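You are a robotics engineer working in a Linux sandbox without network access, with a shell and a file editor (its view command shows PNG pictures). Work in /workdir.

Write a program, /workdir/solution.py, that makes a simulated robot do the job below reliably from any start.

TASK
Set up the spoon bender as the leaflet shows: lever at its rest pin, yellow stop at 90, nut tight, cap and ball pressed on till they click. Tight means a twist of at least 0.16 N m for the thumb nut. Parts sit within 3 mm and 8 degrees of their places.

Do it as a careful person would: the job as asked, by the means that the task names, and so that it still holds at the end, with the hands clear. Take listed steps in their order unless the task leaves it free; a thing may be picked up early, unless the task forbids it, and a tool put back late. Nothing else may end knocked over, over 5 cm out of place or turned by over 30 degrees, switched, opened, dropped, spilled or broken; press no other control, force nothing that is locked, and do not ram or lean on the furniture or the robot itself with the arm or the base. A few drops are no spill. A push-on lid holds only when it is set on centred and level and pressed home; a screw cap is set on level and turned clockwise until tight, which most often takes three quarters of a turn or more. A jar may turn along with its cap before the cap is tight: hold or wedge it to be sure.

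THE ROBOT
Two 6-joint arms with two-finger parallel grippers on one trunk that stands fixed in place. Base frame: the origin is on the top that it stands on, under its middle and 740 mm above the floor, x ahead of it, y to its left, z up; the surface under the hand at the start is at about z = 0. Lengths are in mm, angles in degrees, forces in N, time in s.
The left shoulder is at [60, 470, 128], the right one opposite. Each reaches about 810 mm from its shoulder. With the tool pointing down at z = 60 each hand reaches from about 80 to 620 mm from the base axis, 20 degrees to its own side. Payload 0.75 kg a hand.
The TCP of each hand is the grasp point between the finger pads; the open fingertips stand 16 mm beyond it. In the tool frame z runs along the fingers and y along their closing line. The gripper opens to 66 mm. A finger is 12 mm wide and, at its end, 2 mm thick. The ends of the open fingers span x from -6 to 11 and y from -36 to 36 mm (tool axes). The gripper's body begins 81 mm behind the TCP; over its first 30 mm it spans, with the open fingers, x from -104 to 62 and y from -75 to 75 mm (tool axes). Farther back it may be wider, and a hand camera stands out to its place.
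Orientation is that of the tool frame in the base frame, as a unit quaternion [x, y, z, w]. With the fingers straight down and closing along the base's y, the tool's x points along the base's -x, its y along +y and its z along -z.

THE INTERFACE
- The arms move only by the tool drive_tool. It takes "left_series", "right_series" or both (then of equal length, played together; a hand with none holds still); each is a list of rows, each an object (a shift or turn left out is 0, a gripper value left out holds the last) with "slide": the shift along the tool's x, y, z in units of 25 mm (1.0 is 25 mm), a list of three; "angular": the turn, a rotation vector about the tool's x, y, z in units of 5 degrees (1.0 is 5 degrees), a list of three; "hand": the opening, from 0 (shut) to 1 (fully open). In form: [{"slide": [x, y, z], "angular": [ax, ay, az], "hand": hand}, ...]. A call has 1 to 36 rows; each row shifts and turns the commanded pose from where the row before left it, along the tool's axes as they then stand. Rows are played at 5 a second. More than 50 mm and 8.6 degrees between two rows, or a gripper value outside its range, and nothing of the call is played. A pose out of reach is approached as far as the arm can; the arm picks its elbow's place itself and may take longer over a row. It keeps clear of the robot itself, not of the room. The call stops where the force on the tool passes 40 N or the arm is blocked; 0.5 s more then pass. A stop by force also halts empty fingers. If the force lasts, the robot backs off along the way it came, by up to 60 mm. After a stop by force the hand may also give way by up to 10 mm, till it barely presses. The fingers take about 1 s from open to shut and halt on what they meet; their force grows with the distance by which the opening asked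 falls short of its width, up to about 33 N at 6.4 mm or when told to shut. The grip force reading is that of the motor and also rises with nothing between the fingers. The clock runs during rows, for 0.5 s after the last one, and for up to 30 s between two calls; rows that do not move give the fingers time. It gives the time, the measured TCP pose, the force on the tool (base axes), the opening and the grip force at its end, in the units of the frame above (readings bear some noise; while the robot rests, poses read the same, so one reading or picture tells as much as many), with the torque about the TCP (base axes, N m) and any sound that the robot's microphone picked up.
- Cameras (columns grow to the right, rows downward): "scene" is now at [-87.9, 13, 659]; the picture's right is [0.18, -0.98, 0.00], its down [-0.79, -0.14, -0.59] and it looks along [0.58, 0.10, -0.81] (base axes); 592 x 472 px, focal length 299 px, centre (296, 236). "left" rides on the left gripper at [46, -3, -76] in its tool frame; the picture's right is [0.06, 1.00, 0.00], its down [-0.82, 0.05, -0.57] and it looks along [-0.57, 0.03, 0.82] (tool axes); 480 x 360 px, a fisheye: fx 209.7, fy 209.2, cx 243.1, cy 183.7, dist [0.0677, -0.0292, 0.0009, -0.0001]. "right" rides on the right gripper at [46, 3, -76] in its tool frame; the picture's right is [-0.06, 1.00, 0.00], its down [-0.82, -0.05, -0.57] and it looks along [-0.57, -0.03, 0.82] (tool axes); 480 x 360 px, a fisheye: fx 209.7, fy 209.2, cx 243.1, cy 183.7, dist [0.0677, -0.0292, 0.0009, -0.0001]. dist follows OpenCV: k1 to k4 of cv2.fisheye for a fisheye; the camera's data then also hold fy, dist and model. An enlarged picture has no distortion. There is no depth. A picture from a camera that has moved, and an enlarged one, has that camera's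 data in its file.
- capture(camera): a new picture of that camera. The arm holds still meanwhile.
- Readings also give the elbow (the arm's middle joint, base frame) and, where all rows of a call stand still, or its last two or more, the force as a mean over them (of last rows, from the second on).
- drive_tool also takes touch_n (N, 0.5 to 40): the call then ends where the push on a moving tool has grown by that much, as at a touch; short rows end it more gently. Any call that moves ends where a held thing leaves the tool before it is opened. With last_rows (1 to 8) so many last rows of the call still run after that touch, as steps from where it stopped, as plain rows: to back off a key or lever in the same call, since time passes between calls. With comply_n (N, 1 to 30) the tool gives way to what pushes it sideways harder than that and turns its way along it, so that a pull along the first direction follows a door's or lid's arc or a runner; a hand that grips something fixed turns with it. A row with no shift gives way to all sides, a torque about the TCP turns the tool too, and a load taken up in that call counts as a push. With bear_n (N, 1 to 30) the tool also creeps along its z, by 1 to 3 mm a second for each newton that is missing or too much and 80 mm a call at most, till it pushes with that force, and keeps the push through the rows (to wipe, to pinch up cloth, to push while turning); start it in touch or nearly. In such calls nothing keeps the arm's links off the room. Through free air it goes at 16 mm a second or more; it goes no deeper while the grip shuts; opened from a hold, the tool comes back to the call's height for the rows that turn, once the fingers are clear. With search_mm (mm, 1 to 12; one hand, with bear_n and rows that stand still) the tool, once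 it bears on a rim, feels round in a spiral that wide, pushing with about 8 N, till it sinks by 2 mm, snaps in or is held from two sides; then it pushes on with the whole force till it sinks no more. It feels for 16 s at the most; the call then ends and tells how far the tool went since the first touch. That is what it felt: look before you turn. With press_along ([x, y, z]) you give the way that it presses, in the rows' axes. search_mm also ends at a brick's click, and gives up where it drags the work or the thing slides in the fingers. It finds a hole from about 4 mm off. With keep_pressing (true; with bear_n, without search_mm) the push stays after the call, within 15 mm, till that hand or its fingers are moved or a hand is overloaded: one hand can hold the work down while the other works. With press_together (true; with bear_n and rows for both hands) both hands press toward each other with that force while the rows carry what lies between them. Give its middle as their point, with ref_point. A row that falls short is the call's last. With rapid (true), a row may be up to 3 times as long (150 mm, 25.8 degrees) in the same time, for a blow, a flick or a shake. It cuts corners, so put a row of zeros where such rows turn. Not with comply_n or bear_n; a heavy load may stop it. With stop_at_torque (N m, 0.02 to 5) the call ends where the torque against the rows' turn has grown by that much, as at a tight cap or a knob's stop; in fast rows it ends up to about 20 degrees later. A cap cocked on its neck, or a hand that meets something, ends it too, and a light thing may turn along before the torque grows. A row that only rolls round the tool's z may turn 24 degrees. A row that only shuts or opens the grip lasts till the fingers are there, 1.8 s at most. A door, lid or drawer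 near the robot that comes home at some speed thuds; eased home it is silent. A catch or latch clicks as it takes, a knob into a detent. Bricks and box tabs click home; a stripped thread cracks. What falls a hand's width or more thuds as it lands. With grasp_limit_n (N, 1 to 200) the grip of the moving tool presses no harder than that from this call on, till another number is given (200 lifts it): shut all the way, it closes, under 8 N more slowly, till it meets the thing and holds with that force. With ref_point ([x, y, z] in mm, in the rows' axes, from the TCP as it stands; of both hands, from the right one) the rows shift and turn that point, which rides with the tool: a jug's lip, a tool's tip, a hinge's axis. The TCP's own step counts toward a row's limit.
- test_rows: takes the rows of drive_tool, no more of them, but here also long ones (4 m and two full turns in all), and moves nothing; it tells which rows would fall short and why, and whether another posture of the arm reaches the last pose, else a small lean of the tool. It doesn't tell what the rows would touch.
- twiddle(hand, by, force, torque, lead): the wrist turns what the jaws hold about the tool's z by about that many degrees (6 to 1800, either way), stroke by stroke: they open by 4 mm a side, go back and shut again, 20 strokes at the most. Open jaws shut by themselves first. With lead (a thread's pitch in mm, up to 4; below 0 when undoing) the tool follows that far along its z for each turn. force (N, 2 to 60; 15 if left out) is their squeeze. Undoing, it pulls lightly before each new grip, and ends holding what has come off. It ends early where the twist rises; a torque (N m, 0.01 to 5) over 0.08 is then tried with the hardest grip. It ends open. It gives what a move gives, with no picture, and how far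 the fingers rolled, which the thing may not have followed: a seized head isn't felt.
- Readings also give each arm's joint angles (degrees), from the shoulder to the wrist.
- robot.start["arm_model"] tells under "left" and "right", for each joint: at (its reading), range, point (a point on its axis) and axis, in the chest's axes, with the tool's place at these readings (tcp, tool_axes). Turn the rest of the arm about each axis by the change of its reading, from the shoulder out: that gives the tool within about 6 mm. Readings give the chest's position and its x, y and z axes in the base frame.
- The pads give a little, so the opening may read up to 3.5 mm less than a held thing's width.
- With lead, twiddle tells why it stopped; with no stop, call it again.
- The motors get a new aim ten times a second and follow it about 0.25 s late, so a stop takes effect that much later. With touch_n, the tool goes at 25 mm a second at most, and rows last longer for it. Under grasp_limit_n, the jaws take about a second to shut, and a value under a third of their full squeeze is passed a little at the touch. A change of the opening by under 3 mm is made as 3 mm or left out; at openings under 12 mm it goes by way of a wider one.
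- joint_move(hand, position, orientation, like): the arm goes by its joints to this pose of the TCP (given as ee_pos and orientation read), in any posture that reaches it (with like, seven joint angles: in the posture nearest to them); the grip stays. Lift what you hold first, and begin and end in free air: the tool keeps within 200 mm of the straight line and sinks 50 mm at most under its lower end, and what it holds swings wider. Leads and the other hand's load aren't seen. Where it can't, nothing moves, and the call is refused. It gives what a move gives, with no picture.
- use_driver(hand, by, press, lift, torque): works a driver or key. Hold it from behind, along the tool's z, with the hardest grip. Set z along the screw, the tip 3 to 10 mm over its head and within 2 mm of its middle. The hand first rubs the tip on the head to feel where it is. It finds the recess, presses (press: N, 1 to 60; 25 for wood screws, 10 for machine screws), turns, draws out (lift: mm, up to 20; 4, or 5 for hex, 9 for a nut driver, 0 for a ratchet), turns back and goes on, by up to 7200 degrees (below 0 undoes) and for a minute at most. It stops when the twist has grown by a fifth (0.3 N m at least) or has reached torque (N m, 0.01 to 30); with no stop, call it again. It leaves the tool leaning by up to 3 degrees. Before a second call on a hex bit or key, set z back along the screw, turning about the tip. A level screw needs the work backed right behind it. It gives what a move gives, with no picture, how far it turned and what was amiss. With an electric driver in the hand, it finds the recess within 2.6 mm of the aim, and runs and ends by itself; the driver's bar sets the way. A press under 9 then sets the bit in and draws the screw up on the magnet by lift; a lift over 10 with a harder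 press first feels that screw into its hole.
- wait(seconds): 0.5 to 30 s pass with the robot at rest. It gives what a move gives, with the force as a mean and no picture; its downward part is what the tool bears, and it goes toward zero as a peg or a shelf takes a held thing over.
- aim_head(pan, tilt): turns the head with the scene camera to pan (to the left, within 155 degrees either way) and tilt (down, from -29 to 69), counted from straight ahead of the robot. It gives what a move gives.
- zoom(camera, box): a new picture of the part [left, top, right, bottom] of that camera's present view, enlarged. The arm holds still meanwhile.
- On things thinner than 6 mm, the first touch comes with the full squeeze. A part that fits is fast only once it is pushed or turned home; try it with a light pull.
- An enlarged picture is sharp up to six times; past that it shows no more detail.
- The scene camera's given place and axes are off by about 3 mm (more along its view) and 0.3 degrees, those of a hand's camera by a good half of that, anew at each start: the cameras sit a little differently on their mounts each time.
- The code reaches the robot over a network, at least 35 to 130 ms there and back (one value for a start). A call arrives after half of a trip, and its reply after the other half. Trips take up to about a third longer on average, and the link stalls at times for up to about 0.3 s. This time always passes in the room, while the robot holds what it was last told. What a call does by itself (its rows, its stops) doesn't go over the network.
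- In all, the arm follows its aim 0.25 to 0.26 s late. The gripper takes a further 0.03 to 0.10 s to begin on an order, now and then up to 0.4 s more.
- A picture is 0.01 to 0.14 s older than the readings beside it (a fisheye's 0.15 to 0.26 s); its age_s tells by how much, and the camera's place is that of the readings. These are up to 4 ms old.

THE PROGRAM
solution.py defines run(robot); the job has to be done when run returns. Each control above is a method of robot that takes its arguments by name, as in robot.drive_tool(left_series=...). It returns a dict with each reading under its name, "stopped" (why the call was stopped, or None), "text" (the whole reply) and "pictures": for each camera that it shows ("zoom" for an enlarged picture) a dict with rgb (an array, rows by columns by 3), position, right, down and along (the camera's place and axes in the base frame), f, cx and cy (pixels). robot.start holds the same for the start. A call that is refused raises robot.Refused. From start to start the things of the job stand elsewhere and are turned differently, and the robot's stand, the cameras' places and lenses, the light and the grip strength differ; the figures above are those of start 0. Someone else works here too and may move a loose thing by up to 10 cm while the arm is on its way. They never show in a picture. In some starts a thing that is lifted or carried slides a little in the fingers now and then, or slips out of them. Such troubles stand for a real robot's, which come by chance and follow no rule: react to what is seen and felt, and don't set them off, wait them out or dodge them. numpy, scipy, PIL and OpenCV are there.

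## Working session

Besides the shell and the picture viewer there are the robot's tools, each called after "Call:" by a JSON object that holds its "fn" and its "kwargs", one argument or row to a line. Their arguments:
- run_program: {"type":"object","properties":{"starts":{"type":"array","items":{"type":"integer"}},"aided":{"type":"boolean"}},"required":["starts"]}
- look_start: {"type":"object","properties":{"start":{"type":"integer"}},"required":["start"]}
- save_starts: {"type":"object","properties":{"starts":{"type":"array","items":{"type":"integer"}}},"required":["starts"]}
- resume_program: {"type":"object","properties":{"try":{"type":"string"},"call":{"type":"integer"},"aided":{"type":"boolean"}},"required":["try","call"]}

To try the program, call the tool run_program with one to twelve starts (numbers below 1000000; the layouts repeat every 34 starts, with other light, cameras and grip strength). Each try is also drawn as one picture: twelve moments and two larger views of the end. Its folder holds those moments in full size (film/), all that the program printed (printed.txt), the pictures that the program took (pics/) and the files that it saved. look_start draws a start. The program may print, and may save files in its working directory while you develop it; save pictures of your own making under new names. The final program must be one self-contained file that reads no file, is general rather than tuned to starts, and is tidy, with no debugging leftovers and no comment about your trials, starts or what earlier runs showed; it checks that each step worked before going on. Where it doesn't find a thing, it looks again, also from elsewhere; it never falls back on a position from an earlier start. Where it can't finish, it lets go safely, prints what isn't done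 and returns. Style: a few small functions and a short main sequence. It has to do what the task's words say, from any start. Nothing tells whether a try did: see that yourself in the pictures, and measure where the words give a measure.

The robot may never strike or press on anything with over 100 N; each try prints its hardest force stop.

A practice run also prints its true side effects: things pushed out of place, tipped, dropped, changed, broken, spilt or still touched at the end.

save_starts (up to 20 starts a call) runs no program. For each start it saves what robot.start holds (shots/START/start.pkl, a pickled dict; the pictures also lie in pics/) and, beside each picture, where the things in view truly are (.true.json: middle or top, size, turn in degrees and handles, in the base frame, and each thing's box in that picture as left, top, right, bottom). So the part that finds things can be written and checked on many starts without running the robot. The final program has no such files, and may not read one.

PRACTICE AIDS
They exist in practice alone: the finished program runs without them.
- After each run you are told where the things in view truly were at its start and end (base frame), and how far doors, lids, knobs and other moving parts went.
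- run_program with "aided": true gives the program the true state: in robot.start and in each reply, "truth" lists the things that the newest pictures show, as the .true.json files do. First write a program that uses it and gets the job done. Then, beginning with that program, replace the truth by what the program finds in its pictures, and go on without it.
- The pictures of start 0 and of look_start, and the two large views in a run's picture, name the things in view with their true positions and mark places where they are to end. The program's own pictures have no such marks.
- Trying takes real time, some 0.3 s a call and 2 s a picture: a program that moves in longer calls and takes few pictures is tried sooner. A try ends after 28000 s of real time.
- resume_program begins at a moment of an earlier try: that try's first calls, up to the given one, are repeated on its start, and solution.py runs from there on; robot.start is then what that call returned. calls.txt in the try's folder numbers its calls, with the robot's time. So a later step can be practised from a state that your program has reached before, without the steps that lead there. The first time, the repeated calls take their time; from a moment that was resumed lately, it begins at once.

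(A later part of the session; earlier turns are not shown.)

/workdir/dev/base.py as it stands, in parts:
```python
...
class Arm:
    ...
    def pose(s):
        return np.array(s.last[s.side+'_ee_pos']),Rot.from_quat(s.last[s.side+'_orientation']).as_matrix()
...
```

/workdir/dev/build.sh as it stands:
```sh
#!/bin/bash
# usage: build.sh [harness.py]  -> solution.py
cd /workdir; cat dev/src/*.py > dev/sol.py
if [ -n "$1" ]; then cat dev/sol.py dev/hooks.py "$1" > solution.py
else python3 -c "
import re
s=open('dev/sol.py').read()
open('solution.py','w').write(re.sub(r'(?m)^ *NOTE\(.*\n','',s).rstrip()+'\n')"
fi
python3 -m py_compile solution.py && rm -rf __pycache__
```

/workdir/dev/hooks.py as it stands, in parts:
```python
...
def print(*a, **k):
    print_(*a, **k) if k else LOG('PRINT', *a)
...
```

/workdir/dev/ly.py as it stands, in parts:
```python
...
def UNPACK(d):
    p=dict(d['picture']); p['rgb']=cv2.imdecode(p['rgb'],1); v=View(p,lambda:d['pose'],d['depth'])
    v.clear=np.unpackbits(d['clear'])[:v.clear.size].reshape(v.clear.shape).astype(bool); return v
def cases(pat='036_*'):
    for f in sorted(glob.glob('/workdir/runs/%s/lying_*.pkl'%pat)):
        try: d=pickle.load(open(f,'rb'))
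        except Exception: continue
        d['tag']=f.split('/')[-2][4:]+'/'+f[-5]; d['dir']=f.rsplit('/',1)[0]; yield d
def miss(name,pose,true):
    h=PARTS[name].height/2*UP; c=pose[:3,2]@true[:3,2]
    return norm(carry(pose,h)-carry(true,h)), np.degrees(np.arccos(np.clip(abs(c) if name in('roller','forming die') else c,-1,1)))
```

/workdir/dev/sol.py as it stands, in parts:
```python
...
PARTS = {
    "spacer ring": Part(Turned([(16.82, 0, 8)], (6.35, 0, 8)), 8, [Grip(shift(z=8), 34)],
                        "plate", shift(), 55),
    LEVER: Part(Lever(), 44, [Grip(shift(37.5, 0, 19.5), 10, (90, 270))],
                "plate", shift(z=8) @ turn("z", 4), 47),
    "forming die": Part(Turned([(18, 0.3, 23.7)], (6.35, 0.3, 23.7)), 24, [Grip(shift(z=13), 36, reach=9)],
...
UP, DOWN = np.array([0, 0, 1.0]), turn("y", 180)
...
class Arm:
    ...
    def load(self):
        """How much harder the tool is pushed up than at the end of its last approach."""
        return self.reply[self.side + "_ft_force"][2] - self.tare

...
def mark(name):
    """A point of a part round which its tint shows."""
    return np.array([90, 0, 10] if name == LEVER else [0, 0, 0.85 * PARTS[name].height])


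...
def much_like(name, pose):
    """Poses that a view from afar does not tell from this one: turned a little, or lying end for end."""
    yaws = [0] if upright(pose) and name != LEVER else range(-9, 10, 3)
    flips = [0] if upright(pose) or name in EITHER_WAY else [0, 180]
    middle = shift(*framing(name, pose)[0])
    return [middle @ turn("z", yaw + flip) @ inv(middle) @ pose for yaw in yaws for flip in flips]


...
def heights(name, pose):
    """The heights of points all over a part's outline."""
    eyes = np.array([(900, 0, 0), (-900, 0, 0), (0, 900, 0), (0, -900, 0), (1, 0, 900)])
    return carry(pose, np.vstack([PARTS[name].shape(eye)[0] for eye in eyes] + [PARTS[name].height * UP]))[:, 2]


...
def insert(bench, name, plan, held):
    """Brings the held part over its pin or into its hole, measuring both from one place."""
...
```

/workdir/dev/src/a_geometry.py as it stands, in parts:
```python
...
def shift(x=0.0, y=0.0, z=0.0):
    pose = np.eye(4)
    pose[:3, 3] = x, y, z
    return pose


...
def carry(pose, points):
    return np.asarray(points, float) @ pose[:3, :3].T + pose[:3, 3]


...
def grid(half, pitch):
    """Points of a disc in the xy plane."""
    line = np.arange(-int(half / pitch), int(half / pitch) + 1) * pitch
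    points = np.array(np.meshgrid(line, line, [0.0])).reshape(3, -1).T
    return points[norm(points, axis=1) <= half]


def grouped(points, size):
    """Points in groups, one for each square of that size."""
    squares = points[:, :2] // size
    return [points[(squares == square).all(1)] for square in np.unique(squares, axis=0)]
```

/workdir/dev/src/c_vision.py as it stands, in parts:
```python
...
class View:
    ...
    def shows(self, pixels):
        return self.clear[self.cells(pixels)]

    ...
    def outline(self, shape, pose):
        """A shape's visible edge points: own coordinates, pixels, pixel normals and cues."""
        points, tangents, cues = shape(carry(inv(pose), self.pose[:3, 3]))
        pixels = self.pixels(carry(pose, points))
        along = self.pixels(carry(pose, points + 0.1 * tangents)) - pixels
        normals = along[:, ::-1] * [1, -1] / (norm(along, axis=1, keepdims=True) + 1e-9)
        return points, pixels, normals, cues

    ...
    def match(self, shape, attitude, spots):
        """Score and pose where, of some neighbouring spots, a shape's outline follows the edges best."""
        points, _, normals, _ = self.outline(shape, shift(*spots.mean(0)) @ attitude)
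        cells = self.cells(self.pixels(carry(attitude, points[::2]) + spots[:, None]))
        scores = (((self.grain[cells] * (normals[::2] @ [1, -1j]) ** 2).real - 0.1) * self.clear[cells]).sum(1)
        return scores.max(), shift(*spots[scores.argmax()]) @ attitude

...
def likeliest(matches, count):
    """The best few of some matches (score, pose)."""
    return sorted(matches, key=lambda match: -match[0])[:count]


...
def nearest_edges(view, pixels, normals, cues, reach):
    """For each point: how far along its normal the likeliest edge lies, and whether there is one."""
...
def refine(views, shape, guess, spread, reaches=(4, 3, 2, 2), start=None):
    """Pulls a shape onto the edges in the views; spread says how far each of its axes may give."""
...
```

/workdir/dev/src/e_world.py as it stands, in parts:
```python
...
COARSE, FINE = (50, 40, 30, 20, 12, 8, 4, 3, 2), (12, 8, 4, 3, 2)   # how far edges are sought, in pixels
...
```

```bash
cd /workdir; cat dev/src/g_plan.py dev/src/h_hands.py
```

```text
# ---------------------------------------------------------------- planning

Plan = namedtuple("Plan", "arm hold width goal")     # hold: the tool's pose in the part's frame
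HOVER, SPARE = 60, 11        # height for a last look; opening beyond a part's width
DICE = np.random.default_rng(0)                      # so that a second attempt takes another grip


def route(arm, tool):
    """The postures that lead down to a tool pose from well above everything, or None."""
    low, near = (inverse(arm.side, shift(z=height) @ tool) for height in (0, HOVER))
    if low is None or near is None:
        return None
    reach = norm(carry(inv(SHOULDER[arm.side]) @ tool, WRIST)[:2])
    hub, high = (inverse(arm.side, SHOULDER[arm.side] @ turn("z", low[0]) @ shift(out, 0, up) @ DOWN)
                 for out, up in ((350, 70), (np.clip(reach, 290, 520), 45)))
    hub[5] = near[5]
    high[3:] = (hub[3:] + near[3:]) / 2
    return [hub, high, near, low]


def reaches(arm, tool):
    """Whether an arm gets to a tool pose and over it, with the hand clear of its own shoulder."""
    rail = carry(inv(SHOULDER[arm.side]) @ tool, JAW_RAIL.filled(200))
    postures = (inverse(arm.side, shift(z=height) @ tool) for height in (0, HOVER))
    return norm(rail[:, :2], axis=1).min() > 103 and all(map(arm.allows, postures))


def tightness(bench, arm, tool, width, name):
    """How close to things the arm comes on its way to a tool pose; infinite where it cannot go."""
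    if not reaches(arm, tool):
        return np.inf
    postures = route(arm, tool)
    postures = np.linspace(postures[:-1], postures[1:], 4, axis=1)[:, 1:].reshape(-1, 6)
    fingers, body, links = [], [], []
    for k, q in enumerate(postures):
        pose, opening = forward(arm.side, q), width if k > 5 else 66
        ends = np.vstack([finger_corners(opening, back) for back in (0, 6, 13, 21, 30, 40, 52, 66, 82)])
        fingers.append(carry(pose, np.vstack([ends, (ends[::2] + ends[1::2]) / 2])))
        body.append(carry(pose, HAND_BODY))
        upper = SHOULDER[arm.side] @ turn("z", q[0]) @ turn("y", q[1])
        links += [carry(upper, [20, 0, 300]), *np.linspace(carry(upper, UPPER_ARM), carry(pose, WRIST), 6)]
    fingers, body = np.vstack(fingers), np.vstack(body)
    gap = min(bench.gaps(fingers, name).min(), bench.gaps(body, name).min() - 5,
              bench.gaps(np.array(links)).min() - 45, body[:, 2].min() - 6)
    if gap < bench.margin or crowding(bench, body, 14) > 3:
        return np.inf
    return 120 / min(gap - bench.margin + 1, 15) + 3 * crowding(bench, fingers, 4) ** 0.5


def crowding(bench, points, radius):
    """How many points of the clutter on the table have one of these points low over them."""
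    low = points[points[:, 2] < 25, :2]
    return (cKDTree(low).query(bench.clutter[:, :2], distance_upper_bound=radius)[0] < radius).sum() if len(low) else 0


def holds(name, pose):
    """The ways to grip a part where it lies: hold, width and how little it is liked."""
    floor, grips = heights(name, pose).min(), PARTS[name].grips[:1 if upright(pose) else None]
    for rank, (frame, width, spins, reach) in enumerate(grips):
        tips = finger_corners(width + SPARE, 0)
        for spin, pitch in itertools.product(spins, range(5, 361, 5)):
            hold = frame @ turn("z", spin) @ turn("y", pitch) @ shift(-PAD_MIDDLE, 0, reach - TIP)
            tool = pose @ hold
            if tool[2, 2] < -0.6 and abs(tool[2, 1]) < 0.55:
                short = max(floor + 1.5 - carry(tool, tips)[:, 2].min(), 0) / -tool[2, 2]
                dislike = lean(-tool[:3, 2]) + 60 * abs(tool[2, 1]) + 3 * short + 40 * (rank > 0)
                if reach - short > 3:
                    yield hold @ shift(z=-short), width, dislike


def upright(pose):
    return lean(pose[:3, 2]) < 25


def heights(name, pose):
    """The heights of points all over a part's outline."""
    eyes = np.array([(900, 0, 0), (-900, 0, 0), (0, 900, 0), (0, -900, 0), (1, 0, 900)])
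    return carry(pose, np.vstack([PARTS[name].shape(eye)[0] for eye in eyes] + [PARTS[name].height * UP]))[:, 2]


def spun(goal, hold):
    """A round part's lying pose, spun so that the hand comes from above."""
    return goal if abs(goal[2, 2]) > 0.9 else goal @ turn("z", heading(-goal[2]) - heading(hold[:, 2]))


def cheapest(bench, name, pose, arms, goals, most_slant=180):
    """The safest way to take a part from a pose to one of the goal poses, or None."""
    options = [(cost + 5 * DICE.random(), Plan(arm, hold, width, None))
               for hold, width, cost in holds(name, pose) if lean(-hold[:3, 2]) <= most_slant
               for arm in arms if reaches(arm, pose @ hold)]
    best, least = None, np.inf
    for cost, plan in sorted(options, key=lambda option: option[0]):
        ends = [spun(goal, plan.hold) for goal in goals]
        tilts = np.array([lean(-(goal @ plan.hold)[:3, 2]) for goal in ends])
        if not ends or tilts.min() > 61 or cost + tilts.min() + 16 > least:
            continue
        cost += tightness(bench, plan.arm, pose @ plan.hold, plan.width + SPARE, name)
        for k in np.argsort(tilts):
            if tilts[k] <= 61 and cost + tilts[k] + 8 < least:
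                total = cost + tilts[k] + tightness(bench, plan.arm, ends[k] @ plan.hold, plan.width + SPARE, name)
                if total < least:
                    best, least = plan._replace(goal=ends[k]), total
    return best


def free_spot(bench, name):
    """The clearest place on the table that both arms reach."""
    spots = grid(130, 15) + [210, 10, 10]
    spots = spots[(spots[:, 0] > 160) & (np.hypot(spots[:, 0] - 60, abs(spots[:, 1]) + 470) < 540)]
    room = bench.gaps(spots, name)
    if len(bench.clutter):
        room = np.minimum(room, np.sort(norm(spots[:, None] - bench.clutter, axis=2), axis=1)[:, :8].max(1))
    return spots[np.argmax(np.minimum(room, 90) - 0.05 * norm(spots - [210, 10, 0], axis=1))] * [1, 1, 0]


def plan_fitting(bench, name, pose):
    if not upright(pose):
        return None
    goals = [bench.seat(name) @ turn("z", spin) for spin in ([0] if name == LEVER else range(0, 360, 30))]
    return cheapest(bench, name, pose, [bench.arms["left"]], goals, 1 if name in (NUT, CAP, BALL) else 21)


def poses_at(name, spot, tilt):
    """A part's poses with some tilt on a spot, turned all ways round."""
    pose = turn("y", tilt) @ shift(-70 if name == LEVER else 0, 0, -PARTS[name].height / 2)
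    pose = shift(z=-heights(name, pose).min()) @ pose
    return [shift(*spot) @ turn("z", yaw) @ pose for yaw in range(0, 360, 20)]


def plan_moving(bench, name, pose):
    """A move to a free spot that stands the part up, or else lays it so that the next move can."""
    spot, arms, outline = free_spot(bench, name), bench.arms.values(), PARTS[name].shape(900 * UP + 1)[0]
    standing = [goal for goal in poses_at(name, spot, 0) if bench.gaps(carry(goal, outline), name).min() > 8]
    plan = cheapest(bench, name, pose, arms, standing)
    if plan or upright(pose):
        return plan
    lying = poses_at(name, spot, LYING.get(name, [90])[0])
    good = np.array([cheapest(bench, name, goal, arms, standing) is not None for goal in lying])
    for chosen in (good & np.roll(good, 1) & np.roll(good, -1), good):
        plan = plan or cheapest(bench, name, pose, arms, list(itertools.compress(lying, chosen)))
    for tilt in (105, 180) if pose[2, 2] < -0.9 else ():
        plan = plan or cheapest(bench, name, pose, arms, poses_at(name, spot, tilt))
    return plan


def plan_next(bench, name):
    """The next move for a part, or None, and whether it leads to the seat."""
    for margin in MARGINS:
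        bench.margin = margin
        direct = plan_fitting(bench, name, bench.poses[name])
        plan = direct or plan_moving(bench, name, bench.poses[name])
        if plan:
            break
    bench.margin = MARGINS[0]
    return plan, direct is not None


# ---------------------------------------------------------------- taking and putting

def come_down(arm, tool):
    """Goes from anywhere above the bench to hover over a tool pose."""
    postures = route(arm, tool)
    if postures is None:
        raise Trouble("a pose is out of reach")
    arm.swing(*postures[:3])
    arm.way_up = postures[2::-1]


def draw_in(arm):
    """Goes back up the way that the arm last came down."""
    postures, arm.way_up = arm.way_up, None
    if postures:
        rise = forward(arm.side, postures[0])[2, 3] - arm.tool[2, 3]
        if rise > 15:
            arm.slide(rise * UP, pace=15)
        arm.swing(*postures[1:])


def lower(arm, tool, point, beyond=0.0, push=9.0):
    """Lowers a point of the tool onto its place, or until it meets a push; tells what is left to go."""
    goal = carry(tool, point)
    left = carry(arm.tool, point) - goal
    stride = np.clip((arm.tool - forward(arm.side, arm.q + arm.offsets + arm.strain(push * UP)))[2, 3], 2, 9)
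    for _ in range(50):
        if left[2] + beyond < 0.7 or arm.load > push:
            break
        if arm.slide(-np.clip(left[2] + beyond, 1.2, stride) * UP - np.clip(left, -1, 1) * [0.6, 0.6, 0]):
            break
        left = carry(arm.tool, point) - goal
    return left[2]


def held_pose(arm, name, guess):
    """The pose of the gripped part in the tool's frame, where it may have slid or pivoted."""
    if not arm.holding:
        raise Trouble(f"the {name} is not in the hand")
    tool, pad, lever = arm.tool, shift(PAD_MIDDLE, 0, TIP - 7), name == LEVER
    shape, half = PARTS[name].shape, PARTS[name].height / 2
    view = arm.look(carry(tool @ guess, [37, 0, 10] if lever else half * UP), 70 if lever else half + 25, fingers=True)
    slides = grid(4, 1)[:, [0, 2, 1]] @ tool[:3, :3].T
    spins = range(-18, 19, 2 if lever else 6) if lever or abs(guess[2, 2]) < 0.9 else [0]
    turned = [tool @ pad @ turn("y", pitch) @ turn("z", spin) @ inv(pad) @ guess
              for spin in spins for pitch in range(-15, 16, 5 if lever else 3)]
    best = NO_FIT
    for slip in (0, 7, 14, 21):
        expected = shift(z=-slip) @ tool @ guess
        matches = [view.match(shape, placed(pose, 0), pose[:3, 3] + slides - slip * UP) for pose in turned]
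        for start in [expected] + [pose for _, pose in likeliest(matches, 3)]:
            fit = refine([view], shape, expected, [3, 3, 3, 4, 4, 8 if lever else 0.01], FINE, start)
            best = max(best, fit, key=lambda fit: fit.support)
        if best.support > 0.6:
            break
    if best.support < 0.42:
        raise Trouble(f"the {name} is not where it should be in the hand")
    return inv(tool) @ best.pose


def hover(bench, name, plan):
    """Brings an open hand over a part; tells whether the part lies as the plan supposes."""
    park(bench.arms["right" if plan.arm.side == "left" else "left"])
    plan.arm.jaws(66)
    come_down(plan.arm, bench.poses[name] @ plan.hold)
    return look_closely(bench, plan.arm, name)


def grasp(bench, name, plan):
    """Closes the hovering hand on a part; gives the part's pose in the tool's frame."""
    arm, tool = plan.arm, bench.poses[name] @ plan.hold
    arm.jaws(plan.width + SPARE)
    arm.approach(shift(z=heights(name, bench.poses[name]).max() + TIP + 3 - tool[2, 3]) @ tool)
    stuck = lower(arm, tool, [0, 0, 0])
    held = inv(arm.tool) @ bench.poses.pop(name)
    if stuck > 3:
        raise Trouble(f"the fingers met something beside the {name}")
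    arm.relax()
    arm.jaws(0, grasp_limit_n=200)
    if abs(arm.width + 1 - plan.width) > 4:
        arm.jaws(plan.width + SPARE)
        raise Trouble(f"the grip missed the {name}")
    return shift(y=-(held @ plan.hold)[1, 3]) @ held


def take(bench, name, plan):
    """Picks a part up; gives its pose in the tool's frame."""
    held, plan.arm.clicked = grasp(bench, name, plan), False
    plan.arm.slide(HOVER * UP, pace=15)
    held = held_pose(plan.arm, name, held)
    draw_in(plan.arm)
    return held


def let_go(bench, arm, name, pose):
    arm.relax()
    arm.jaws(arm.width + SPARE + arm.shut)
    bench.poses[name] = pose
    arm.slide(HOVER * UP, pace=15)


def set_down(bench, name, plan, held):
    arm = plan.arm
    come_down(arm, plan.goal @ plan.hold)
    held = held_pose(arm, name, held)
    tool = aligned(name, plan.goal, arm.tool @ held) @ inv(held)
    arm.approach(shift(z=6) @ tool)
    lower(arm, tool, [0, 0, 0], beyond=5, push=4)
    let_go(bench, arm, name, plan.goal)
    draw_in(arm)


def sink(arm, name, tool, foot):
    """Lowers a held part as far as it goes without force, feeling for the way where it stands on a rim."""
    for feel in (True, True, False):
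        stuck = lower(arm, tool, foot, beyond=4, push=4.5)
        aside = norm((carry(arm.tool, foot) - carry(tool, foot))[:2])
        NOTE("  stuck", carry(arm.tool, foot) - carry(tool, foot), arm.reply["left_ft_force"], arm.width)
        if stuck < PARTS[name].loose or aside > 6 or not arm.holding:
            return arm.holding and aside <= 6
        if feel:
            arm.drive([STILL] * 2, None, bear_n=9, search_mm=3, press_along=list(-arm.reading[2, :3]))
    return False


def insert(bench, name, plan, held):
    """Brings the held part over its pin or into its hole, measuring both from one place."""
    arm, depth = plan.arm, PARTS[name].depth
    come_down(arm, shift(z=depth - 25) @ plan.goal @ plan.hold)
    for _ in range(4):
        seat = sight_seat(bench, arm, name, arm.look(bench.seat(name)[:3, 3], 70))
        held = held_pose(arm, name, held)
        tool, foot = aligned(name, seat, arm.tool @ held) @ inv(held), held[:3, 3]
        arm.approach(shift(z=depth + 2.5) @ tool, foot)
        NOTE("  entry", carry(arm.tool, foot) - carry(tool, foot), step_between(arm.tool, tool)[3:])
        if sink(arm, name, tool, foot):
            return
        arm.slide((tool[2, 3] + depth + 35 - arm.tool[2, 3]) * UP)
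    raise Trouble(f"the {name} does not go in")
```

```bash
cd /workdir; cat dev/src/i_job.py; cat dev/ly.py; cat dev/closetest.py
```

```text
# ---------------------------------------------------------------- the job

PITCH = 1.5                              # of the nut's thread
ENOUGH_TWIST, AMPLE_TWIST = 0.22, 0.3    # N m; both leave a margin over the 0.16 that is asked
AT_REST = -0.3                           # the lever's angle at its rest pin


def pull_up(arm):
    """Turns the seated nut slowly with a firm grip, at most until the pads slip; tells whether it got tight."""
    arm.roll(5, 2)
    friction, twists = arm.twist, [0.0]
    arm.jaws(0, grasp_limit_n=200)
    while len(twists) < 15 and twists[-1] < AMPLE_TWIST:
        arm.roll(2.5, 1.3)
        twists.append(arm.twist - friction)
        NOTE("  tight %.1f %.1f" % (arm.q[5], arm.aim[5] - arm.q[5]), friction, arm.twist, arm.width)
    return twists[-1] >= AMPLE_TWIST or sorted(twists)[-3] > ENOUGH_TWIST


def tighten(arm):
    """Spins the gripped nut down stroke by stroke and pulls it up; tells whether it got tight."""
    place = carry(arm.tool, PADS)
    for _ in range(16):
        before = arm.q[5]
        seated = arm.roll(150 - before, 15, stop_at_torque=0.12)
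        NOTE("  stroke %.0f" % (arm.q[5] - before), arm.twist, carry(arm.tool, PADS) - place, arm.width)
        place[2] -= PITCH * (arm.q[5] - before) / 360
        if not arm.holding or norm(place - carry(arm.tool, PADS)) > 8:
            break
        arm.relax()
        arm.jaws(42)
        arm.slide(place - carry(arm.tool, PADS))
        if arm.roll(-150 - arm.q[5], 22):
            break
        arm.slide(place - carry(arm.tool, PADS))
        NOTE("  regrip", carry(arm.tool, PADS) - place)
        if seated and pull_up(arm):
            return True
        arm.jaws(0, grasp_limit_n=12)
    return False


def press(bench, arm, name):
    """Pushes on a part's top with the shut fingertips, ever harder, until it clicks."""
    tip, top = [PAD_MIDDLE, 0, TIP], carry(bench.poses[name], PARTS[name].height * UP)
    tool = shift(*top - carry(arm.tool, tip)) @ arm.tool
    arm.jaws(0)
    for force in (18, 32, 48, 64):
        arm.approach(shift(z=4) @ tool, tip)
        lower(arm, tool, tip, beyond=6, push=3)
        arm.push(force * UP)
        NOTE("  press", force, carry(arm.tool, tip) - top, arm.reply["left_ft_force"])
        arm.relax()
        arm.slide(45 * UP, pace=15)
        if arm.clicked:
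            break
    arm.jaws(66)


def fit_part(bench, name, plan):
    """Puts a part on, unless it is on already, makes it fast and checks that it sits."""
    arm = plan.arm
    if off_seat(bench, name) < PARTS[name].loose:
        grasp(bench, name, plan)
        arm.slide(-8 * UP)
    else:
        insert(bench, name, plan, take(bench, name, plan))
    tight = name != NUT or tighten(arm)
    let_go(bench, arm, name, bench.seat(name))
    find_on_seat(bench, arm, name)
    if name in (CAP, BALL) and not arm.clicked and off_seat(bench, name) < PARTS[name].loose:
        press(bench, arm, name)
        find_on_seat(bench, arm, name)
    draw_in(arm)
    if off_seat(bench, name) > 4 or not tight or name in (CAP, BALL) and not arm.clicked:
        raise Trouble(f"the {name} is not fast on its seat")


def locate(bench, name, attempt):
    """Finds a part; after failed attempts it is also sought on its seat and from the hands."""
    if attempt:
        bench.poses.pop(name, None)
        bench.strayed.add(name)
    plan = attempt % 2 and plan_fitting(bench, name, bench.seat(name))
    if plan:
        come_down(plan.arm, bench.seat(name) @ plan.hold)
        find_on_seat(bench, plan.arm, name)
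        draw_in(plan.arm)
    if name not in bench.poses:
        survey(bench)
    if name not in bench.poses or len(bench.mistakes[name]) > 1:
        scout(bench, name)
    if name not in bench.poses:
        raise Trouble(f"the {name} is not found")


def mount(bench, name, attempt):
    """Brings a part onto its seat, by way of a free spot if it lies badly."""
    locate(bench, name, attempt)
    for _ in range(8):
        plan, direct = plan_next(bench, name)
        if plan is None:
            break
        if not hover(bench, name, plan):
            draw_in(plan.arm)
        elif direct:
            fit_part(bench, name, plan)
            bench.loose.remove(name)
            return
        else:
            set_down(bench, name, plan, take(bench, name, plan))
    bench.mistakes[name].append(bench.poses[name])
    raise Trouble(f"no hand can get at the {name}")


def swing_lever(bench, arm, angle):
    """Turns the gripped lever round its post, never turning back through its friction."""
    goal, way = heading(carry(inv(bench.plate), arm.tool[:3, 3])) + angle, np.sign(angle)
    for _ in range(40):
        point = carry(inv(bench.plate), arm.tool[:3, 3])
        left = (goal - heading(point)) * way
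        if left < 0.1:
            break
        step = way * np.clip(0.7 * left, 0.35, 6)
        if arm.slide(bench.plate[:3, :3] @ (carry(turn("z", step), point) - point)):
            break


def rest_lever(bench):
    """Checks that the lever lies at its rest pin, and leads it there by its far end if not."""
    arm = bench.arms["left"]
    name, height, width = (LEVER, 22, 10) if BALL in bench.loose else (BALL, 43.5, 33)
    hold = min((shift(145, 0, height) @ turn("z", spin) @ DOWN @ shift(-PAD_MIDDLE, 0, 7 - TIP) for spin in (90, 270)),
               key=lambda hold: tightness(bench, arm, bench.poses[LEVER] @ hold, width + SPARE, name))
    arm.jaws(66)
    come_down(arm, bench.poses[LEVER] @ hold)
    for slack in (0.15, 0.35, 0.55, 0.75, 0.95):
        seat = sight_seat(bench, arm, BALL, arm.look(bench.seat(BALL)[:3, 3], 70), strict=True)
        error = lever_angle(bench) - AT_REST
        if abs(error) < 0.5:
            return draw_in(arm)
        tool = seat @ inv(PARTS[BALL].seat) @ hold
        arm.jaws(width + SPARE)
        arm.approach(shift(z=26) @ tool)
        lower(arm, tool, [0, 0, 0])
        arm.jaws(0, grasp_limit_n=15)
        swing_lever(bench, arm, -error - np.sign(error) * slack)
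        let_go(bench, arm, LEVER, bench.poses[LEVER] @ turn("z", -error))
    raise Trouble("the lever is not at its rest pin")


def back_off(bench):
    """Leaves both hands empty and parked; what one still holds is set down on a free spot."""
    for arm in bench.arms.values():
        draw_in(arm)
        if arm.holding:
            tool = facing(arm.side, free_spot(bench, None) + (TIP + 2) * UP)
            come_down(arm, shift(z=35) @ tool)
            arm.approach(shift(z=60) @ tool)
            lower(arm, tool, [0, 0, 0], push=5)
            arm.jaws(arm.width + SPARE)
            draw_in(arm)
        park(arm)


def persist(bench, step, attempts):
    """Runs a step, which is told the number of the attempt, until it works; tells whether it did."""
    for attempt in range(attempts):
        try:
            if attempt:
                back_off(bench)
            step(attempt)
            return True
        except (Trouble, bench.robot.Refused) as trouble:
            print(trouble)
    return False


def assemble(bench):
    """Does the leaflet's steps in their order; gives what is not done."""
    if not persist(bench, lambda _: calibrate(bench), 3):
        return list(PARTS)
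    find_furniture(bench)
    rested = True
    for name in PARTS:
        if not persist(bench, lambda attempt: mount(bench, name, attempt), 10):
            break
        if name in (LEVER, NUT, BALL) or not bench.loose:
            rested = persist(bench, lambda _: rest_lever(bench), 3)
    return bench.loose + ["lever at its rest pin"] * (not rested)


def run(robot):
    bench = Bench(robot)
    undone = assemble(bench)
    persist(bench, lambda _: back_off(bench), 3)
    print("Not done: " + ", ".join(undone) if undone else "The spoon bender is set up.")
import sys; sys.path.insert(0,'/workdir/dev')
from surv import *
np.set_printoptions(suppress=True,precision=2,linewidth=200)
def UNPACK(d):
    p=dict(d['picture']); p['rgb']=cv2.imdecode(p['rgb'],1); v=View(p,lambda:d['pose'],d['depth'])
    v.clear=np.unpackbits(d['clear'])[:v.clear.size].reshape(v.clear.shape).astype(bool); return v
def cases(pat='036_*'):
    for f in sorted(glob.glob('/workdir/runs/%s/lying_*.pkl'%pat)):
        try: d=pickle.load(open(f,'rb'))
        except Exception: continue
        d['tag']=f.split('/')[-2][4:]+'/'+f[-5]; d['dir']=f.rsplit('/',1)[0]; yield d
def miss(name,pose,true):
    h=PARTS[name].height/2*UP; c=pose[:3,2]@true[:3,2]
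    return norm(carry(pose,h)-carry(true,h)), np.degrees(np.arccos(np.clip(abs(c) if name in('roller','forming die') else c,-1,1)))
"""python3 dev/closetest.py RUNGLOB: look_closely on saved close views"""
import sys,re; sys.path.insert(0,'/workdir/dev')
from plantest import *
np.set_printoptions(suppress=True,precision=1,linewidth=200)
class B: pass
for r in sorted(glob.glob('/workdir/runs/'+sys.argv[1])):
    L=open(r+'/log.txt').read().split('\n'); out=[];ts=[]
    for i,l in enumerate(L):
        if l.startswith('=='): name=re.match(r'== (.*) \d+ t',l).group(1)
        if l.strip().startswith('close') and (L[i+1].strip().startswith('moved') or 'not where' in L[i+1]):
            k=int(l.split()[1][1:]); d=pickle.load(open('%s/v%03d.pkl'%(r,k),'rb'))
            v=View(d['picture'],lambda:d['pose'],norm(d['pose'][:3,3]-d['fit'][:3,3]))
            b=B(); b.poses={name:d['fit']}; b.mistakes={name:[]}; a=B(); a.look=lambda *x:v
            t=time.time()
            try:
                ok=look_closely(b,a,name); s=step_between(d['fit'],b.poses[name])
                if abs(s[:3]).max()>1.2 or abs(s[3:]).max()>4 or float(l.split()[-1])<.55: out.append('v%d %s %s %s'%(k,name,l.split()[-1],s))
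            except Trouble: out.append('v%d %s %s none'%(k,name,l.split()[-1]))
            ts.append(time.time()-t)
    print(r[-10:],len(ts),'max t %.1f'%max(ts)); print('\n'.join(out))
```

```bash
cd /workdir; dev/build.sh; export OMP_NUM_THREADS=1 OPENBLAS_NUM_THREADS=1
cat > /tmp/c2.py <<'EOF'
import sys; sys.path.insert(0,'/workdir/dev')
from ly import *
par=int(sys.argv[1]); out=[]
for n,d in enumerate(cases()):
    if n%2!=par: continue
    name=d['name']; shape=PARTS[name].shape
    for j,c in enumerate(d['close']):
        view=UNPACK(c); pose=d['goal']
        spots = grid(24, 0.9) + [*carry(pose, mark(name))[:2], heights(name, pose).min()]
        def matches(poses, group):
            return [view.match(shape, pose, group + rise * UP) for pose in poses for rise in (-7, 0, 7)]
        alike = shift(*-spots.mean(0)) @ much_like(name, pose)
        guesses = [guess for group in grouped(spots, 8) for guess in likeliest(matches(alike, group), 2)]
        fits=[]
        for rank,(sc,p) in enumerate(likeliest(guesses,40)):
            spread = [4, 4, 3, 0.2, 0.2, .01] if abs(p[2, 2]) > 0.9 else [3, 4, 4, 8, 1, 0.01]
            for reaches in (FINE,FINE[2:]):
                f=refine([view],shape,p,spread,reaches)
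                pts,px,nr,cu=view.outline(shape,f.pose)
                gap,found=nearest_edges(view,px,nr,cu,2)
                good=found&(abs(gap)<1); sh=view.shows(px)
                # length weights
                dd,_=cKDTree(px).query(px,k=3); w=np.minimum(dd[:,1:].mean(1),25)
                fits.append(dict(rank=rank,sc=sc,pose=f.pose,sup=f.support,n=sh.sum(),lsup=(w*good).sum()/max((w*sh).sum(),1),L=(w*sh).sum(),miss=miss(name,f.pose,d['true']),flip=f.pose[:3,2]@pose[:3,2]<0))
        out.append(dict(tag=d['tag'],name=name,j=j,fits=fits))
pickle.dump(out,open('/tmp/c2_%d.pkl'%par,'wb'))
EOF
python3 /tmp/c2.py 0 & python3 /tmp/c2.py 1; wait; ls -la /tmp/c2_*
```

```text
-rw-r--r-- 1 agent agent 1008705 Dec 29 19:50 /tmp/c2_0.pkl
-rw-r--r-- 1 agent agent 1009010 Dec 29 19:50 /tmp/c2_1.pkl
```

```bash
cd /workdir; cat > /tmp/c3.py <<'EOF'
import pickle,numpy as np
D=pickle.load(open('/tmp/c2_0.pkl','rb'))+pickle.load(open('/tmp/c2_1.pkl','rb'))
crit={'merit':lambda f:(f['sup']-.3)*f['n'],'sup':lambda f:f['sup'],'lsup':lambda f:f['lsup'],'lmerit':lambda f:(f['lsup']-.3)*f['L'],
 'sup*flip':lambda f:f['sup']*(.85 if f['flip'] else 1),'lsup*flip':lambda f:f['lsup']*(.9 if f['flip'] else 1),'sum':lambda f:f['lsup']+f['sup']}
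for d in D:
    s=''
    for k,c in crit.items():
        f=max(d['fits'],key=c); s+=' | %.2f %4.1f %3.0f%s'%(f['sup'],*f['miss'],'*' if f['miss'][1]>30 else ' ')
    print('%-10s %-11s %d'%(d['tag'],d['name'][:11],d['j']),s)
print(list(crit))
EOF
python3 /tmp/c3.py
```

```text
start24/0  tall stop   0  | 0.79  3.1   1  | 0.79  3.1   1  | 0.79  3.4   0  | 0.79  3.4   0  | 0.79  3.1   1  | 0.79  3.4   0  | 0.79  3.4   0 
start24/0  tall stop   1  | 0.79  3.9   0  | 0.79  3.9   0  | 0.79  3.9   0  | 0.79  3.9   0  | 0.79  3.9   0  | 0.79  3.9   0  | 0.79  3.9   0 
start24/0  tall stop   2  | 0.63  4.0   1  | 0.63  4.0   1  | 0.63  4.0   1  | 0.63  4.0   1  | 0.63  4.0   1  | 0.63  4.0   1  | 0.63  4.0   1 
start24/0  tall stop   3  | 0.59  2.6   1  | 0.59  2.6   1  | 0.59  2.6   1  | 0.59  2.6   1  | 0.59  2.6   1  | 0.59  2.6   1  | 0.59  2.6   1 
start24/3  roller      0  | 0.91  3.0   1  | 0.91  3.0   1  | 0.91  3.0   1  | 0.91  3.0   1  | 0.91  3.0   1  | 0.91  3.0   1  | 0.91  3.0   1 
start24/3  roller      1  | 0.98  4.5   1  | 0.98  4.5   1  | 0.98  4.5   1  | 0.98  4.5   1  | 0.98  4.5   1  | 0.98  4.5   1  | 0.98  4.5   1 
start24/3  roller      2  | 0.92  3.5   1  | 0.92  3.5   1  | 0.92  3.5   1  | 0.91  3.6   1  | 0.92  3.5   1  | 0.92  3.5   1  | 0.92  3.5   1 
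start24/3  roller      3  | 0.87  4.9   1  | 0.87  4.9   1  | 0.87  4.9   1  | 0.87  4.9   1  | 0.87  4.9   1  | 0.87  4.9   1  | 0.87  4.9   1 
start35/0  tall stop   0  | 0.77  2.8   1  | 0.77  2.8   1  | 0.77  2.8   1  | 0.77  2.8   1  | 0.77  2.8   1  | 0.77  2.8   1  | 0.77  2.8   1 
start35/0  tall stop   1  | 0.81  3.1   1  | 0.81  3.1   1  | 0.80  3.1   1  | 0.80  3.1   1  | 0.81  3.1   1  | 0.80  3.1   1  | 0.81  3.1   1 
start35/0  tall stop   2  | 0.85  3.2   1  | 0.85  3.2   1  | 0.85  3.2   1  | 0.84  3.2   1  | 0.85  3.2   1  | 0.85  3.2   1  | 0.85  3.2   1 
start35/0  tall stop   3  | 0.74  4.0   3  | 0.76  3.6   1  | 0.76  4.0   2  | 0.76  3.5   1  | 0.76  3.6   1  | 0.76  4.0   2  | 0.76  4.0   2 
start35/2  forming die 0  | 0.76  2.6   1  | 0.76  2.6   1  | 0.75  2.4   1  | 0.75  2.4   1  | 0.76  2.6   1  | 0.75  2.4   1  | 0.76  2.6   1 
start35/2  forming die 1  | 0.79  3.4   1  | 0.79  3.4   1  | 0.79  3.4   1  | 0.79  3.4   1  | 0.79  3.4   1  | 0.79  3.4   1  | 0.79  3.4   1 
start35/2  forming die 2  | 0.53  5.1   3  | 0.53  5.1   3  | 0.50  4.9   3  | 0.50  4.9   3  | 0.53  5.1   3  | 0.50  4.9   3  | 0.51  5.2   2 
start35/2  forming die 3  | 0.80  3.5   1  | 0.80  3.5   1  | 0.80  3.5   1  | 0.80  3.5   1  | 0.80  3.5   1  | 0.80  3.5   1  | 0.80  3.5   1 
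start35/4  tall stop   0  | 0.82  2.7   1  | 0.82  2.7   1  | 0.82  2.7   1  | 0.82  2.8   1  | 0.82  2.7   1  | 0.82  2.7   1  | 0.82  2.7   1 
start35/4  tall stop   1  | 0.81  4.0   0  | 0.81  4.0   0  | 0.81  4.0   0  | 0.81  4.0   0  | 0.81  4.0   0  | 0.81  4.0   0  | 0.81  4.0   0 
start35/4  tall stop   2  | 0.56 13.0 179* | 0.60  3.3   1  | 0.60  3.3   1  | 0.60  3.3   1  | 0.60  3.3   1  | 0.60  3.3   1  | 0.60  3.3   1 
start35/4  tall stop   3  | 0.79  2.5   1  | 0.79  2.5   1  | 0.79  2.5   1  | 0.79  2.5   1  | 0.79  2.5   1  | 0.79  2.5   1  | 0.79  2.5   1 
start41/1  tall stop   0  | 0.81  7.5   0  | 0.81  7.5   0  | 0.81  7.5   0  | 0.81  7.5   0  | 0.81  7.5   0  | 0.81  7.5   0  | 0.81  7.5   0 
start41/1  tall stop   1  | 0.83  6.7   1  | 0.83  6.7   1  | 0.83  6.7   1  | 0.83  6.7   1  | 0.83  6.7   1  | 0.83  6.7   1  | 0.83  6.4   1 
start41/1  tall stop   2  | 0.77  7.3   0  | 0.77  7.3   0  | 0.73  7.1   0  | 0.73  7.1   0  | 0.77  7.3   0  | 0.73  7.1   0  | 0.77  7.3   0 
start41/1  tall stop   3  | 0.76  6.6   1  | 0.76  6.6   1  | 0.75  6.6   1  | 0.75  6.6   1  | 0.76  6.6   1  | 0.75  6.6   1  | 0.76  6.6   1 
start41/3  roller      0  | 0.83  5.3   4  | 0.83  5.3   4  | 0.83  5.3   4  | 0.83  5.2   4  | 0.83  5.3   4  | 0.83  5.3   4  | 0.83  5.3   4 
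start41/3  roller      1  | 0.60  6.9   5  | 0.78  7.6   3  | 0.78  7.6   3  | 0.78  7.6   3  | 0.78  7.6   3  | 0.78  7.6   3  | 0.78  7.6   3 
start41/3  roller      2  | 0.89  9.2   4  | 0.89  9.2   4  | 0.89  9.2   4  | 0.89  9.2   4  | 0.89  9.2   4  | 0.89  9.2   4  | 0.89  9.2   4 
start41/3  roller      3  | 0.67  7.1   5  | 0.67  7.1   5  | 0.67  7.1   5  | 0.67  7.1   5  | 0.67  7.1   5  | 0.67  7.1   5  | 0.67  7.1   5 
start49/0  tall stop   0  | 0.77  7.1   0  | 0.77  7.1   0  | 0.77  7.1   0  | 0.77  7.1   0  | 0.77  7.1   0  | 0.77  7.1   0  | 0.77  7.1   0 
start49/0  tall stop   1  | 0.53  6.5   2  | 0.53  6.5   2  | 0.53  6.9   0  | 0.53  6.9   0  | 0.53  6.5   2  | 0.53  6.9   0  | 0.53  6.9   0 
start49/0  tall stop   2  | 0.70  8.0   0  | 0.70  8.0   0  | 0.70  8.0   0  | 0.70  8.0   0  | 0.70  8.0   0  | 0.70  8.0   0  | 0.70  8.0   0 
start49/0  tall stop   3  | 0.65  3.9   3  | 0.65  3.9   3  | 0.62  3.6   0  | 0.62  3.6   0  | 0.65  3.9   3  | 0.62  3.6   0  | 0.62  3.6   0 
start58/2  forming die 0  | 0.83  4.1   2  | 0.83  4.1   2  | 0.83  4.1   2  | 0.83  4.1   2  | 0.83  4.1   2  | 0.83  4.1   2  | 0.83  4.1   2 
start58/2  forming die 1  | 0.78  2.5   1  | 0.78  2.5   1  | 0.78  2.5   1  | 0.78  2.5   1  | 0.78  2.5   1  | 0.78  2.5   1  | 0.78  2.5   1 
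start58/2  forming die 2  | 0.75  2.8   2  | 0.75  2.8   2  | 0.73  2.8   2  | 0.73  2.8   2  | 0.75  2.8   2  | 0.73  2.8   2  | 0.75  2.8   2 
start58/2  forming die 3  | 0.61  3.2   1  | 0.61  3.2   1  | 0.61  3.2   1  | 0.61  3.2   1  | 0.61  3.2   1  | 0.61  3.2   1  | 0.61  3.2   1 
start92/2  forming die 0  | 0.54  4.4   3  | 0.69  1.4   2  | 0.66  1.2   2  | 0.66  1.2   2  | 0.69  1.4   2  | 0.66  1.2   2  | 0.66  1.2   2 
start92/2  forming die 1  | 0.56  2.9   1  | 0.56  2.9   1  | 0.53  2.4   1  | 0.56  2.9   1  | 0.56  2.9   1  | 0.53  2.4   1  | 0.56  2.9   1 
start92/2  forming die 2  | 0.96  2.7   0  | 0.96  2.7   0  | 0.96  2.7   0  | 0.96  2.7   0  | 0.96  2.7   0  | 0.96  2.7   0  | 0.96  2.7   0 
start92/2  forming die 3  | 0.89  2.2   0  | 0.89  2.2   0  | 0.85  2.2   0  | 0.85  2.2   0  | 0.89  2.2   0  | 0.85  2.2   0  | 0.89  2.2   0 
start24/1  tall stop   0  | 0.54  2.0   1  | 0.54  2.0   1  | 0.54  2.0   1  | 0.54  2.0   1  | 0.54  2.0   1  | 0.54  2.0   1  | 0.54  2.0   1 
start24/1  tall stop   1  | 0.66  4.7   1  | 0.66  4.7   1  | 0.65  4.7   1  | 0.65  4.8   1  | 0.66  4.7   1  | 0.65  4.7   1  | 0.66  4.7   1 
start24/1  tall stop   2  | 0.72  2.7   1  | 0.72  2.7   1  | 0.65  2.8   1  | 0.71  2.7   1  | 0.72  2.7   1  | 0.65  2.8   1  | 0.72  2.7   1 
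start24/1  tall stop   3  | 0.58  1.7   1  | 0.58  1.7   1  | 0.58  1.7   1  | 0.58  1.7   1  | 0.58  1.7   1  | 0.58  1.7   1  | 0.58  1.7   1 
start24/4  tall stop   0  | 0.70  1.1   0  | 0.70  1.1   0  | 0.68  1.1   0  | 0.68  1.1   0  | 0.70  1.1   0  | 0.68  1.1   0  | 0.70  1.1   0 
start24/4  tall stop   1  | 0.61  1.6   1  | 0.61  1.6   1  | 0.61  1.4   1  | 0.61  1.4   1  | 0.61  1.6   1  | 0.61  1.4   1  | 0.61  1.4   1 
start24/4  tall stop   2  | 0.74  0.6   0  | 0.74  0.6   0  | 0.73  0.6   0  | 0.73  0.6   0  | 0.74  0.6   0  | 0.73  0.6   0  | 0.74  0.6   0 
start24/4  tall stop   3  | 0.60  2.9   1  | 0.60  2.9   1  | 0.60  2.9   1  | 0.60  2.8   1  | 0.60  2.9   1  | 0.60  2.9   1  | 0.60  2.9   1 
start35/1  tall stop   0  | 0.83  1.6   0  | 0.83  1.6   0  | 0.83  1.6   0  | 0.83  1.6   0  | 0.83  1.6   0  | 0.83  1.6   0  | 0.83  1.6   0 
start35/1  tall stop   1  | 0.74  3.9   1  | 0.74  3.9   1  | 0.74  3.9   1  | 0.74  3.9   1  | 0.74  3.9   1  | 0.74  3.9   1  | 0.74  3.9   1 
start35/1  tall stop   2  | 0.77  2.6   0  | 0.77  2.6   0  | 0.76  2.6   0  | 0.76  2.6   0  | 0.77  2.6   0  | 0.76  2.6   0  | 0.77  2.6   0 
start35/1  tall stop   3  | 0.72  4.8   3  | 0.72  4.8   3  | 0.69  4.6   1  | 0.69  4.6   1  | 0.72  4.8   3  | 0.69  4.6   1  | 0.72  4.8   3 
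start35/3  roller      0  | 0.75  2.3   1  | 0.75  2.3   1  | 0.75  2.3   1  | 0.75  2.3   1  | 0.75  2.3   1  | 0.75  2.3   1  | 0.75  2.3   1 
start35/3  roller      1  | 0.89  2.2   1  | 0.89  2.2   1  | 0.88  2.5   1  | 0.88  2.5   1  | 0.89  2.2   1  | 0.88  2.5   1  | 0.89  2.2   1 
start35/3  roller      2  | 0.90  2.3   1  | 0.90  2.3   1  | 0.90  2.3   1  | 0.90  2.3   1  | 0.90  2.3   1  | 0.90  2.3   1  | 0.90  2.3   1 
start35/3  roller      3  | 0.82  3.5   1  | 0.82  3.5   1  | 0.82  3.5   1  | 0.82  3.5   1  | 0.82  3.5   1  | 0.82  3.5   1  | 0.82  3.5   1 
start41/0  tall stop   0  | 0.58 21.5 178* | 0.58 21.5 178* | 0.55 11.4   2  | 0.55 11.4   2  | 0.55 11.4   2  | 0.55 11.4   2  | 0.55 11.4   2 
start41/0  tall stop   1  | 0.70  7.2   1  | 0.70  7.2   1  | 0.69  7.3   1  | 0.69  7.3   1  | 0.70  7.2   1  | 0.69  7.3   1  | 0.69  7.3   1 
start41/0  tall stop   2  | 0.56 17.6 177* | 0.56 17.6 177* | 0.55 17.1 179* | 0.55 17.1 179* | 0.54  4.7   3  | 0.55 17.1 179* | 0.55 17.1 179*
start41/0  tall stop   3  | 0.82  3.6   1  | 0.82  3.6   1  | 0.82  3.6   1  | 0.82  3.6   1  | 0.82  3.6   1  | 0.82  3.6   1  | 0.82  3.6   1 
start41/2  forming die 0  | 0.61  7.4   3  | 0.78  2.8   2  | 0.78  2.8   2  | 0.78  2.8   2  | 0.78  2.8   2  | 0.78  2.8   2  | 0.78  2.8   2 
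start41/2  forming die 1  | 0.83  7.5   1  | 0.83  7.5   1  | 0.83  7.5   1  | 0.83  7.5   1  | 0.83  7.5   1  | 0.83  7.5   1  | 0.83  7.5   1 
start41/2  forming die 2  | 0.60  6.2   1  | 0.75  5.6   2  | 0.75  5.6   2  | 0.75  5.6   2  | 0.75  5.6   2  | 0.75  5.6   2  | 0.75  5.6   2 
start41/2  forming die 3  | 0.83  3.2   1  | 0.83  3.2   1  | 0.83  3.2   1  | 0.83  3.2   1  | 0.83  3.2   1  | 0.83  3.2   1  | 0.83  3.2   1 
start41/4  tall stop   0  | 0.75  5.0   0  | 0.75  5.0   0  | 0.75  5.0   0  | 0.75  5.0   0  | 0.75  5.0   0  | 0.75  5.0   0  | 0.75  5.0   0 
start41/4  tall stop   1  | 0.82  4.9   0  | 0.82  4.9   0  | 0.80  4.9   0  | 0.80  4.9   0  | 0.82  4.9   0  | 0.80  4.9   0  | 0.82  4.9   0 
start41/4  tall stop   2  | 0.63 20.6 176* | 0.63 20.6 176* | 0.63 20.6 176* | 0.63 20.6 176* | 0.63 20.6 176* | 0.63 20.6 176* | 0.63 20.6 176*
start41/4  tall stop   3  | 0.65  7.9   2  | 0.65  7.9   2  | 0.65  7.9   2  | 0.65  7.9   2  | 0.65  7.9   2  | 0.65  7.9   2  | 0.65  7.9   2 
start58/1  tall stop   0  | 0.77  2.3 179* | 0.77  2.3 179* | 0.77  2.3 179* | 0.77  2.3 179* | 0.77  2.3 179* | 0.77  2.3 179* | 0.77  2.3 179*
start58/1  tall stop   1  | 0.72  4.8 180* | 0.72  4.8 180* | 0.72  4.8 180* | 0.72  4.8 180* | 0.72  4.8 180* | 0.72  4.8 180* | 0.72  4.8 180*
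start58/1  tall stop   2  | 0.70  3.7 179* | 0.70  3.7 179* | 0.70  3.7 179* | 0.66  3.6 180* | 0.70  3.7 179* | 0.70  3.7 179* | 0.70  3.7 179*
start58/1  tall stop   3  | 0.83  1.3 180* | 0.83  1.3 180* | 0.82  1.6 180* | 0.83  1.3 180* | 0.83  1.3 180* | 0.82  1.6 180* | 0.83  1.3 180*
start58/3  roller      0  | 0.68  2.6   2  | 0.68  2.6   2  | 0.68  2.6   2  | 0.63  2.6   2  | 0.68  2.6   2  | 0.68  2.6   2  | 0.68  2.6   2 
start58/3  roller      1  | 0.94  3.7   1  | 0.94  3.7   1  | 0.94  3.7   1  | 0.94  3.7   1  | 0.94  3.7   1  | 0.94  3.7   1  | 0.94  3.7   1 
start58/3  roller      2  | 0.80  2.6   1  | 0.80  2.6   1  | 0.80  2.6   1  | 0.80  2.6   1  | 0.80  2.6   1  | 0.80  2.6   1  | 0.80  2.6   1 
start58/3  roller      3  | 0.70  1.8   0  | 0.70  1.8   0  | 0.69  1.8   0  | 0.69  1.8   0  | 0.70  1.8   0  | 0.69  1.8   0  | 0.70  1.8   0 
start92/3  roller      0  | 0.73  1.8   1  | 0.73  1.8   1  | 0.72  1.8   3  | 0.73  1.8   1  | 0.73  1.8   1  | 0.72  1.8   3  | 0.72  1.8   3 
start92/3  roller      1  | 0.68  3.6   4  | 0.68  3.6   4  | 0.68  3.4   4  | 0.66  2.6   0  | 0.68  3.6   4  | 0.68  3.4   4  | 0.68  3.4   4 
start92/3  roller      2  | 0.96  3.2   1  | 0.96  3.2   1  | 0.96  3.2   1  | 0.96  2.9   1  | 0.96  3.2   1  | 0.96  3.2   1  | 0.96  3.2   1 
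start92/3  roller      3  | 0.95  2.1   1  | 0.95  2.1   1  | 0.95  2.1   1  | 0.95  2.1   1  | 0.95  2.1   1  | 0.95  2.1   1  | 0.95  2.1   1 
['merit', 'sup', 'lsup', 'lmerit', 'sup*flip', 'lsup*flip', 'sum']
```

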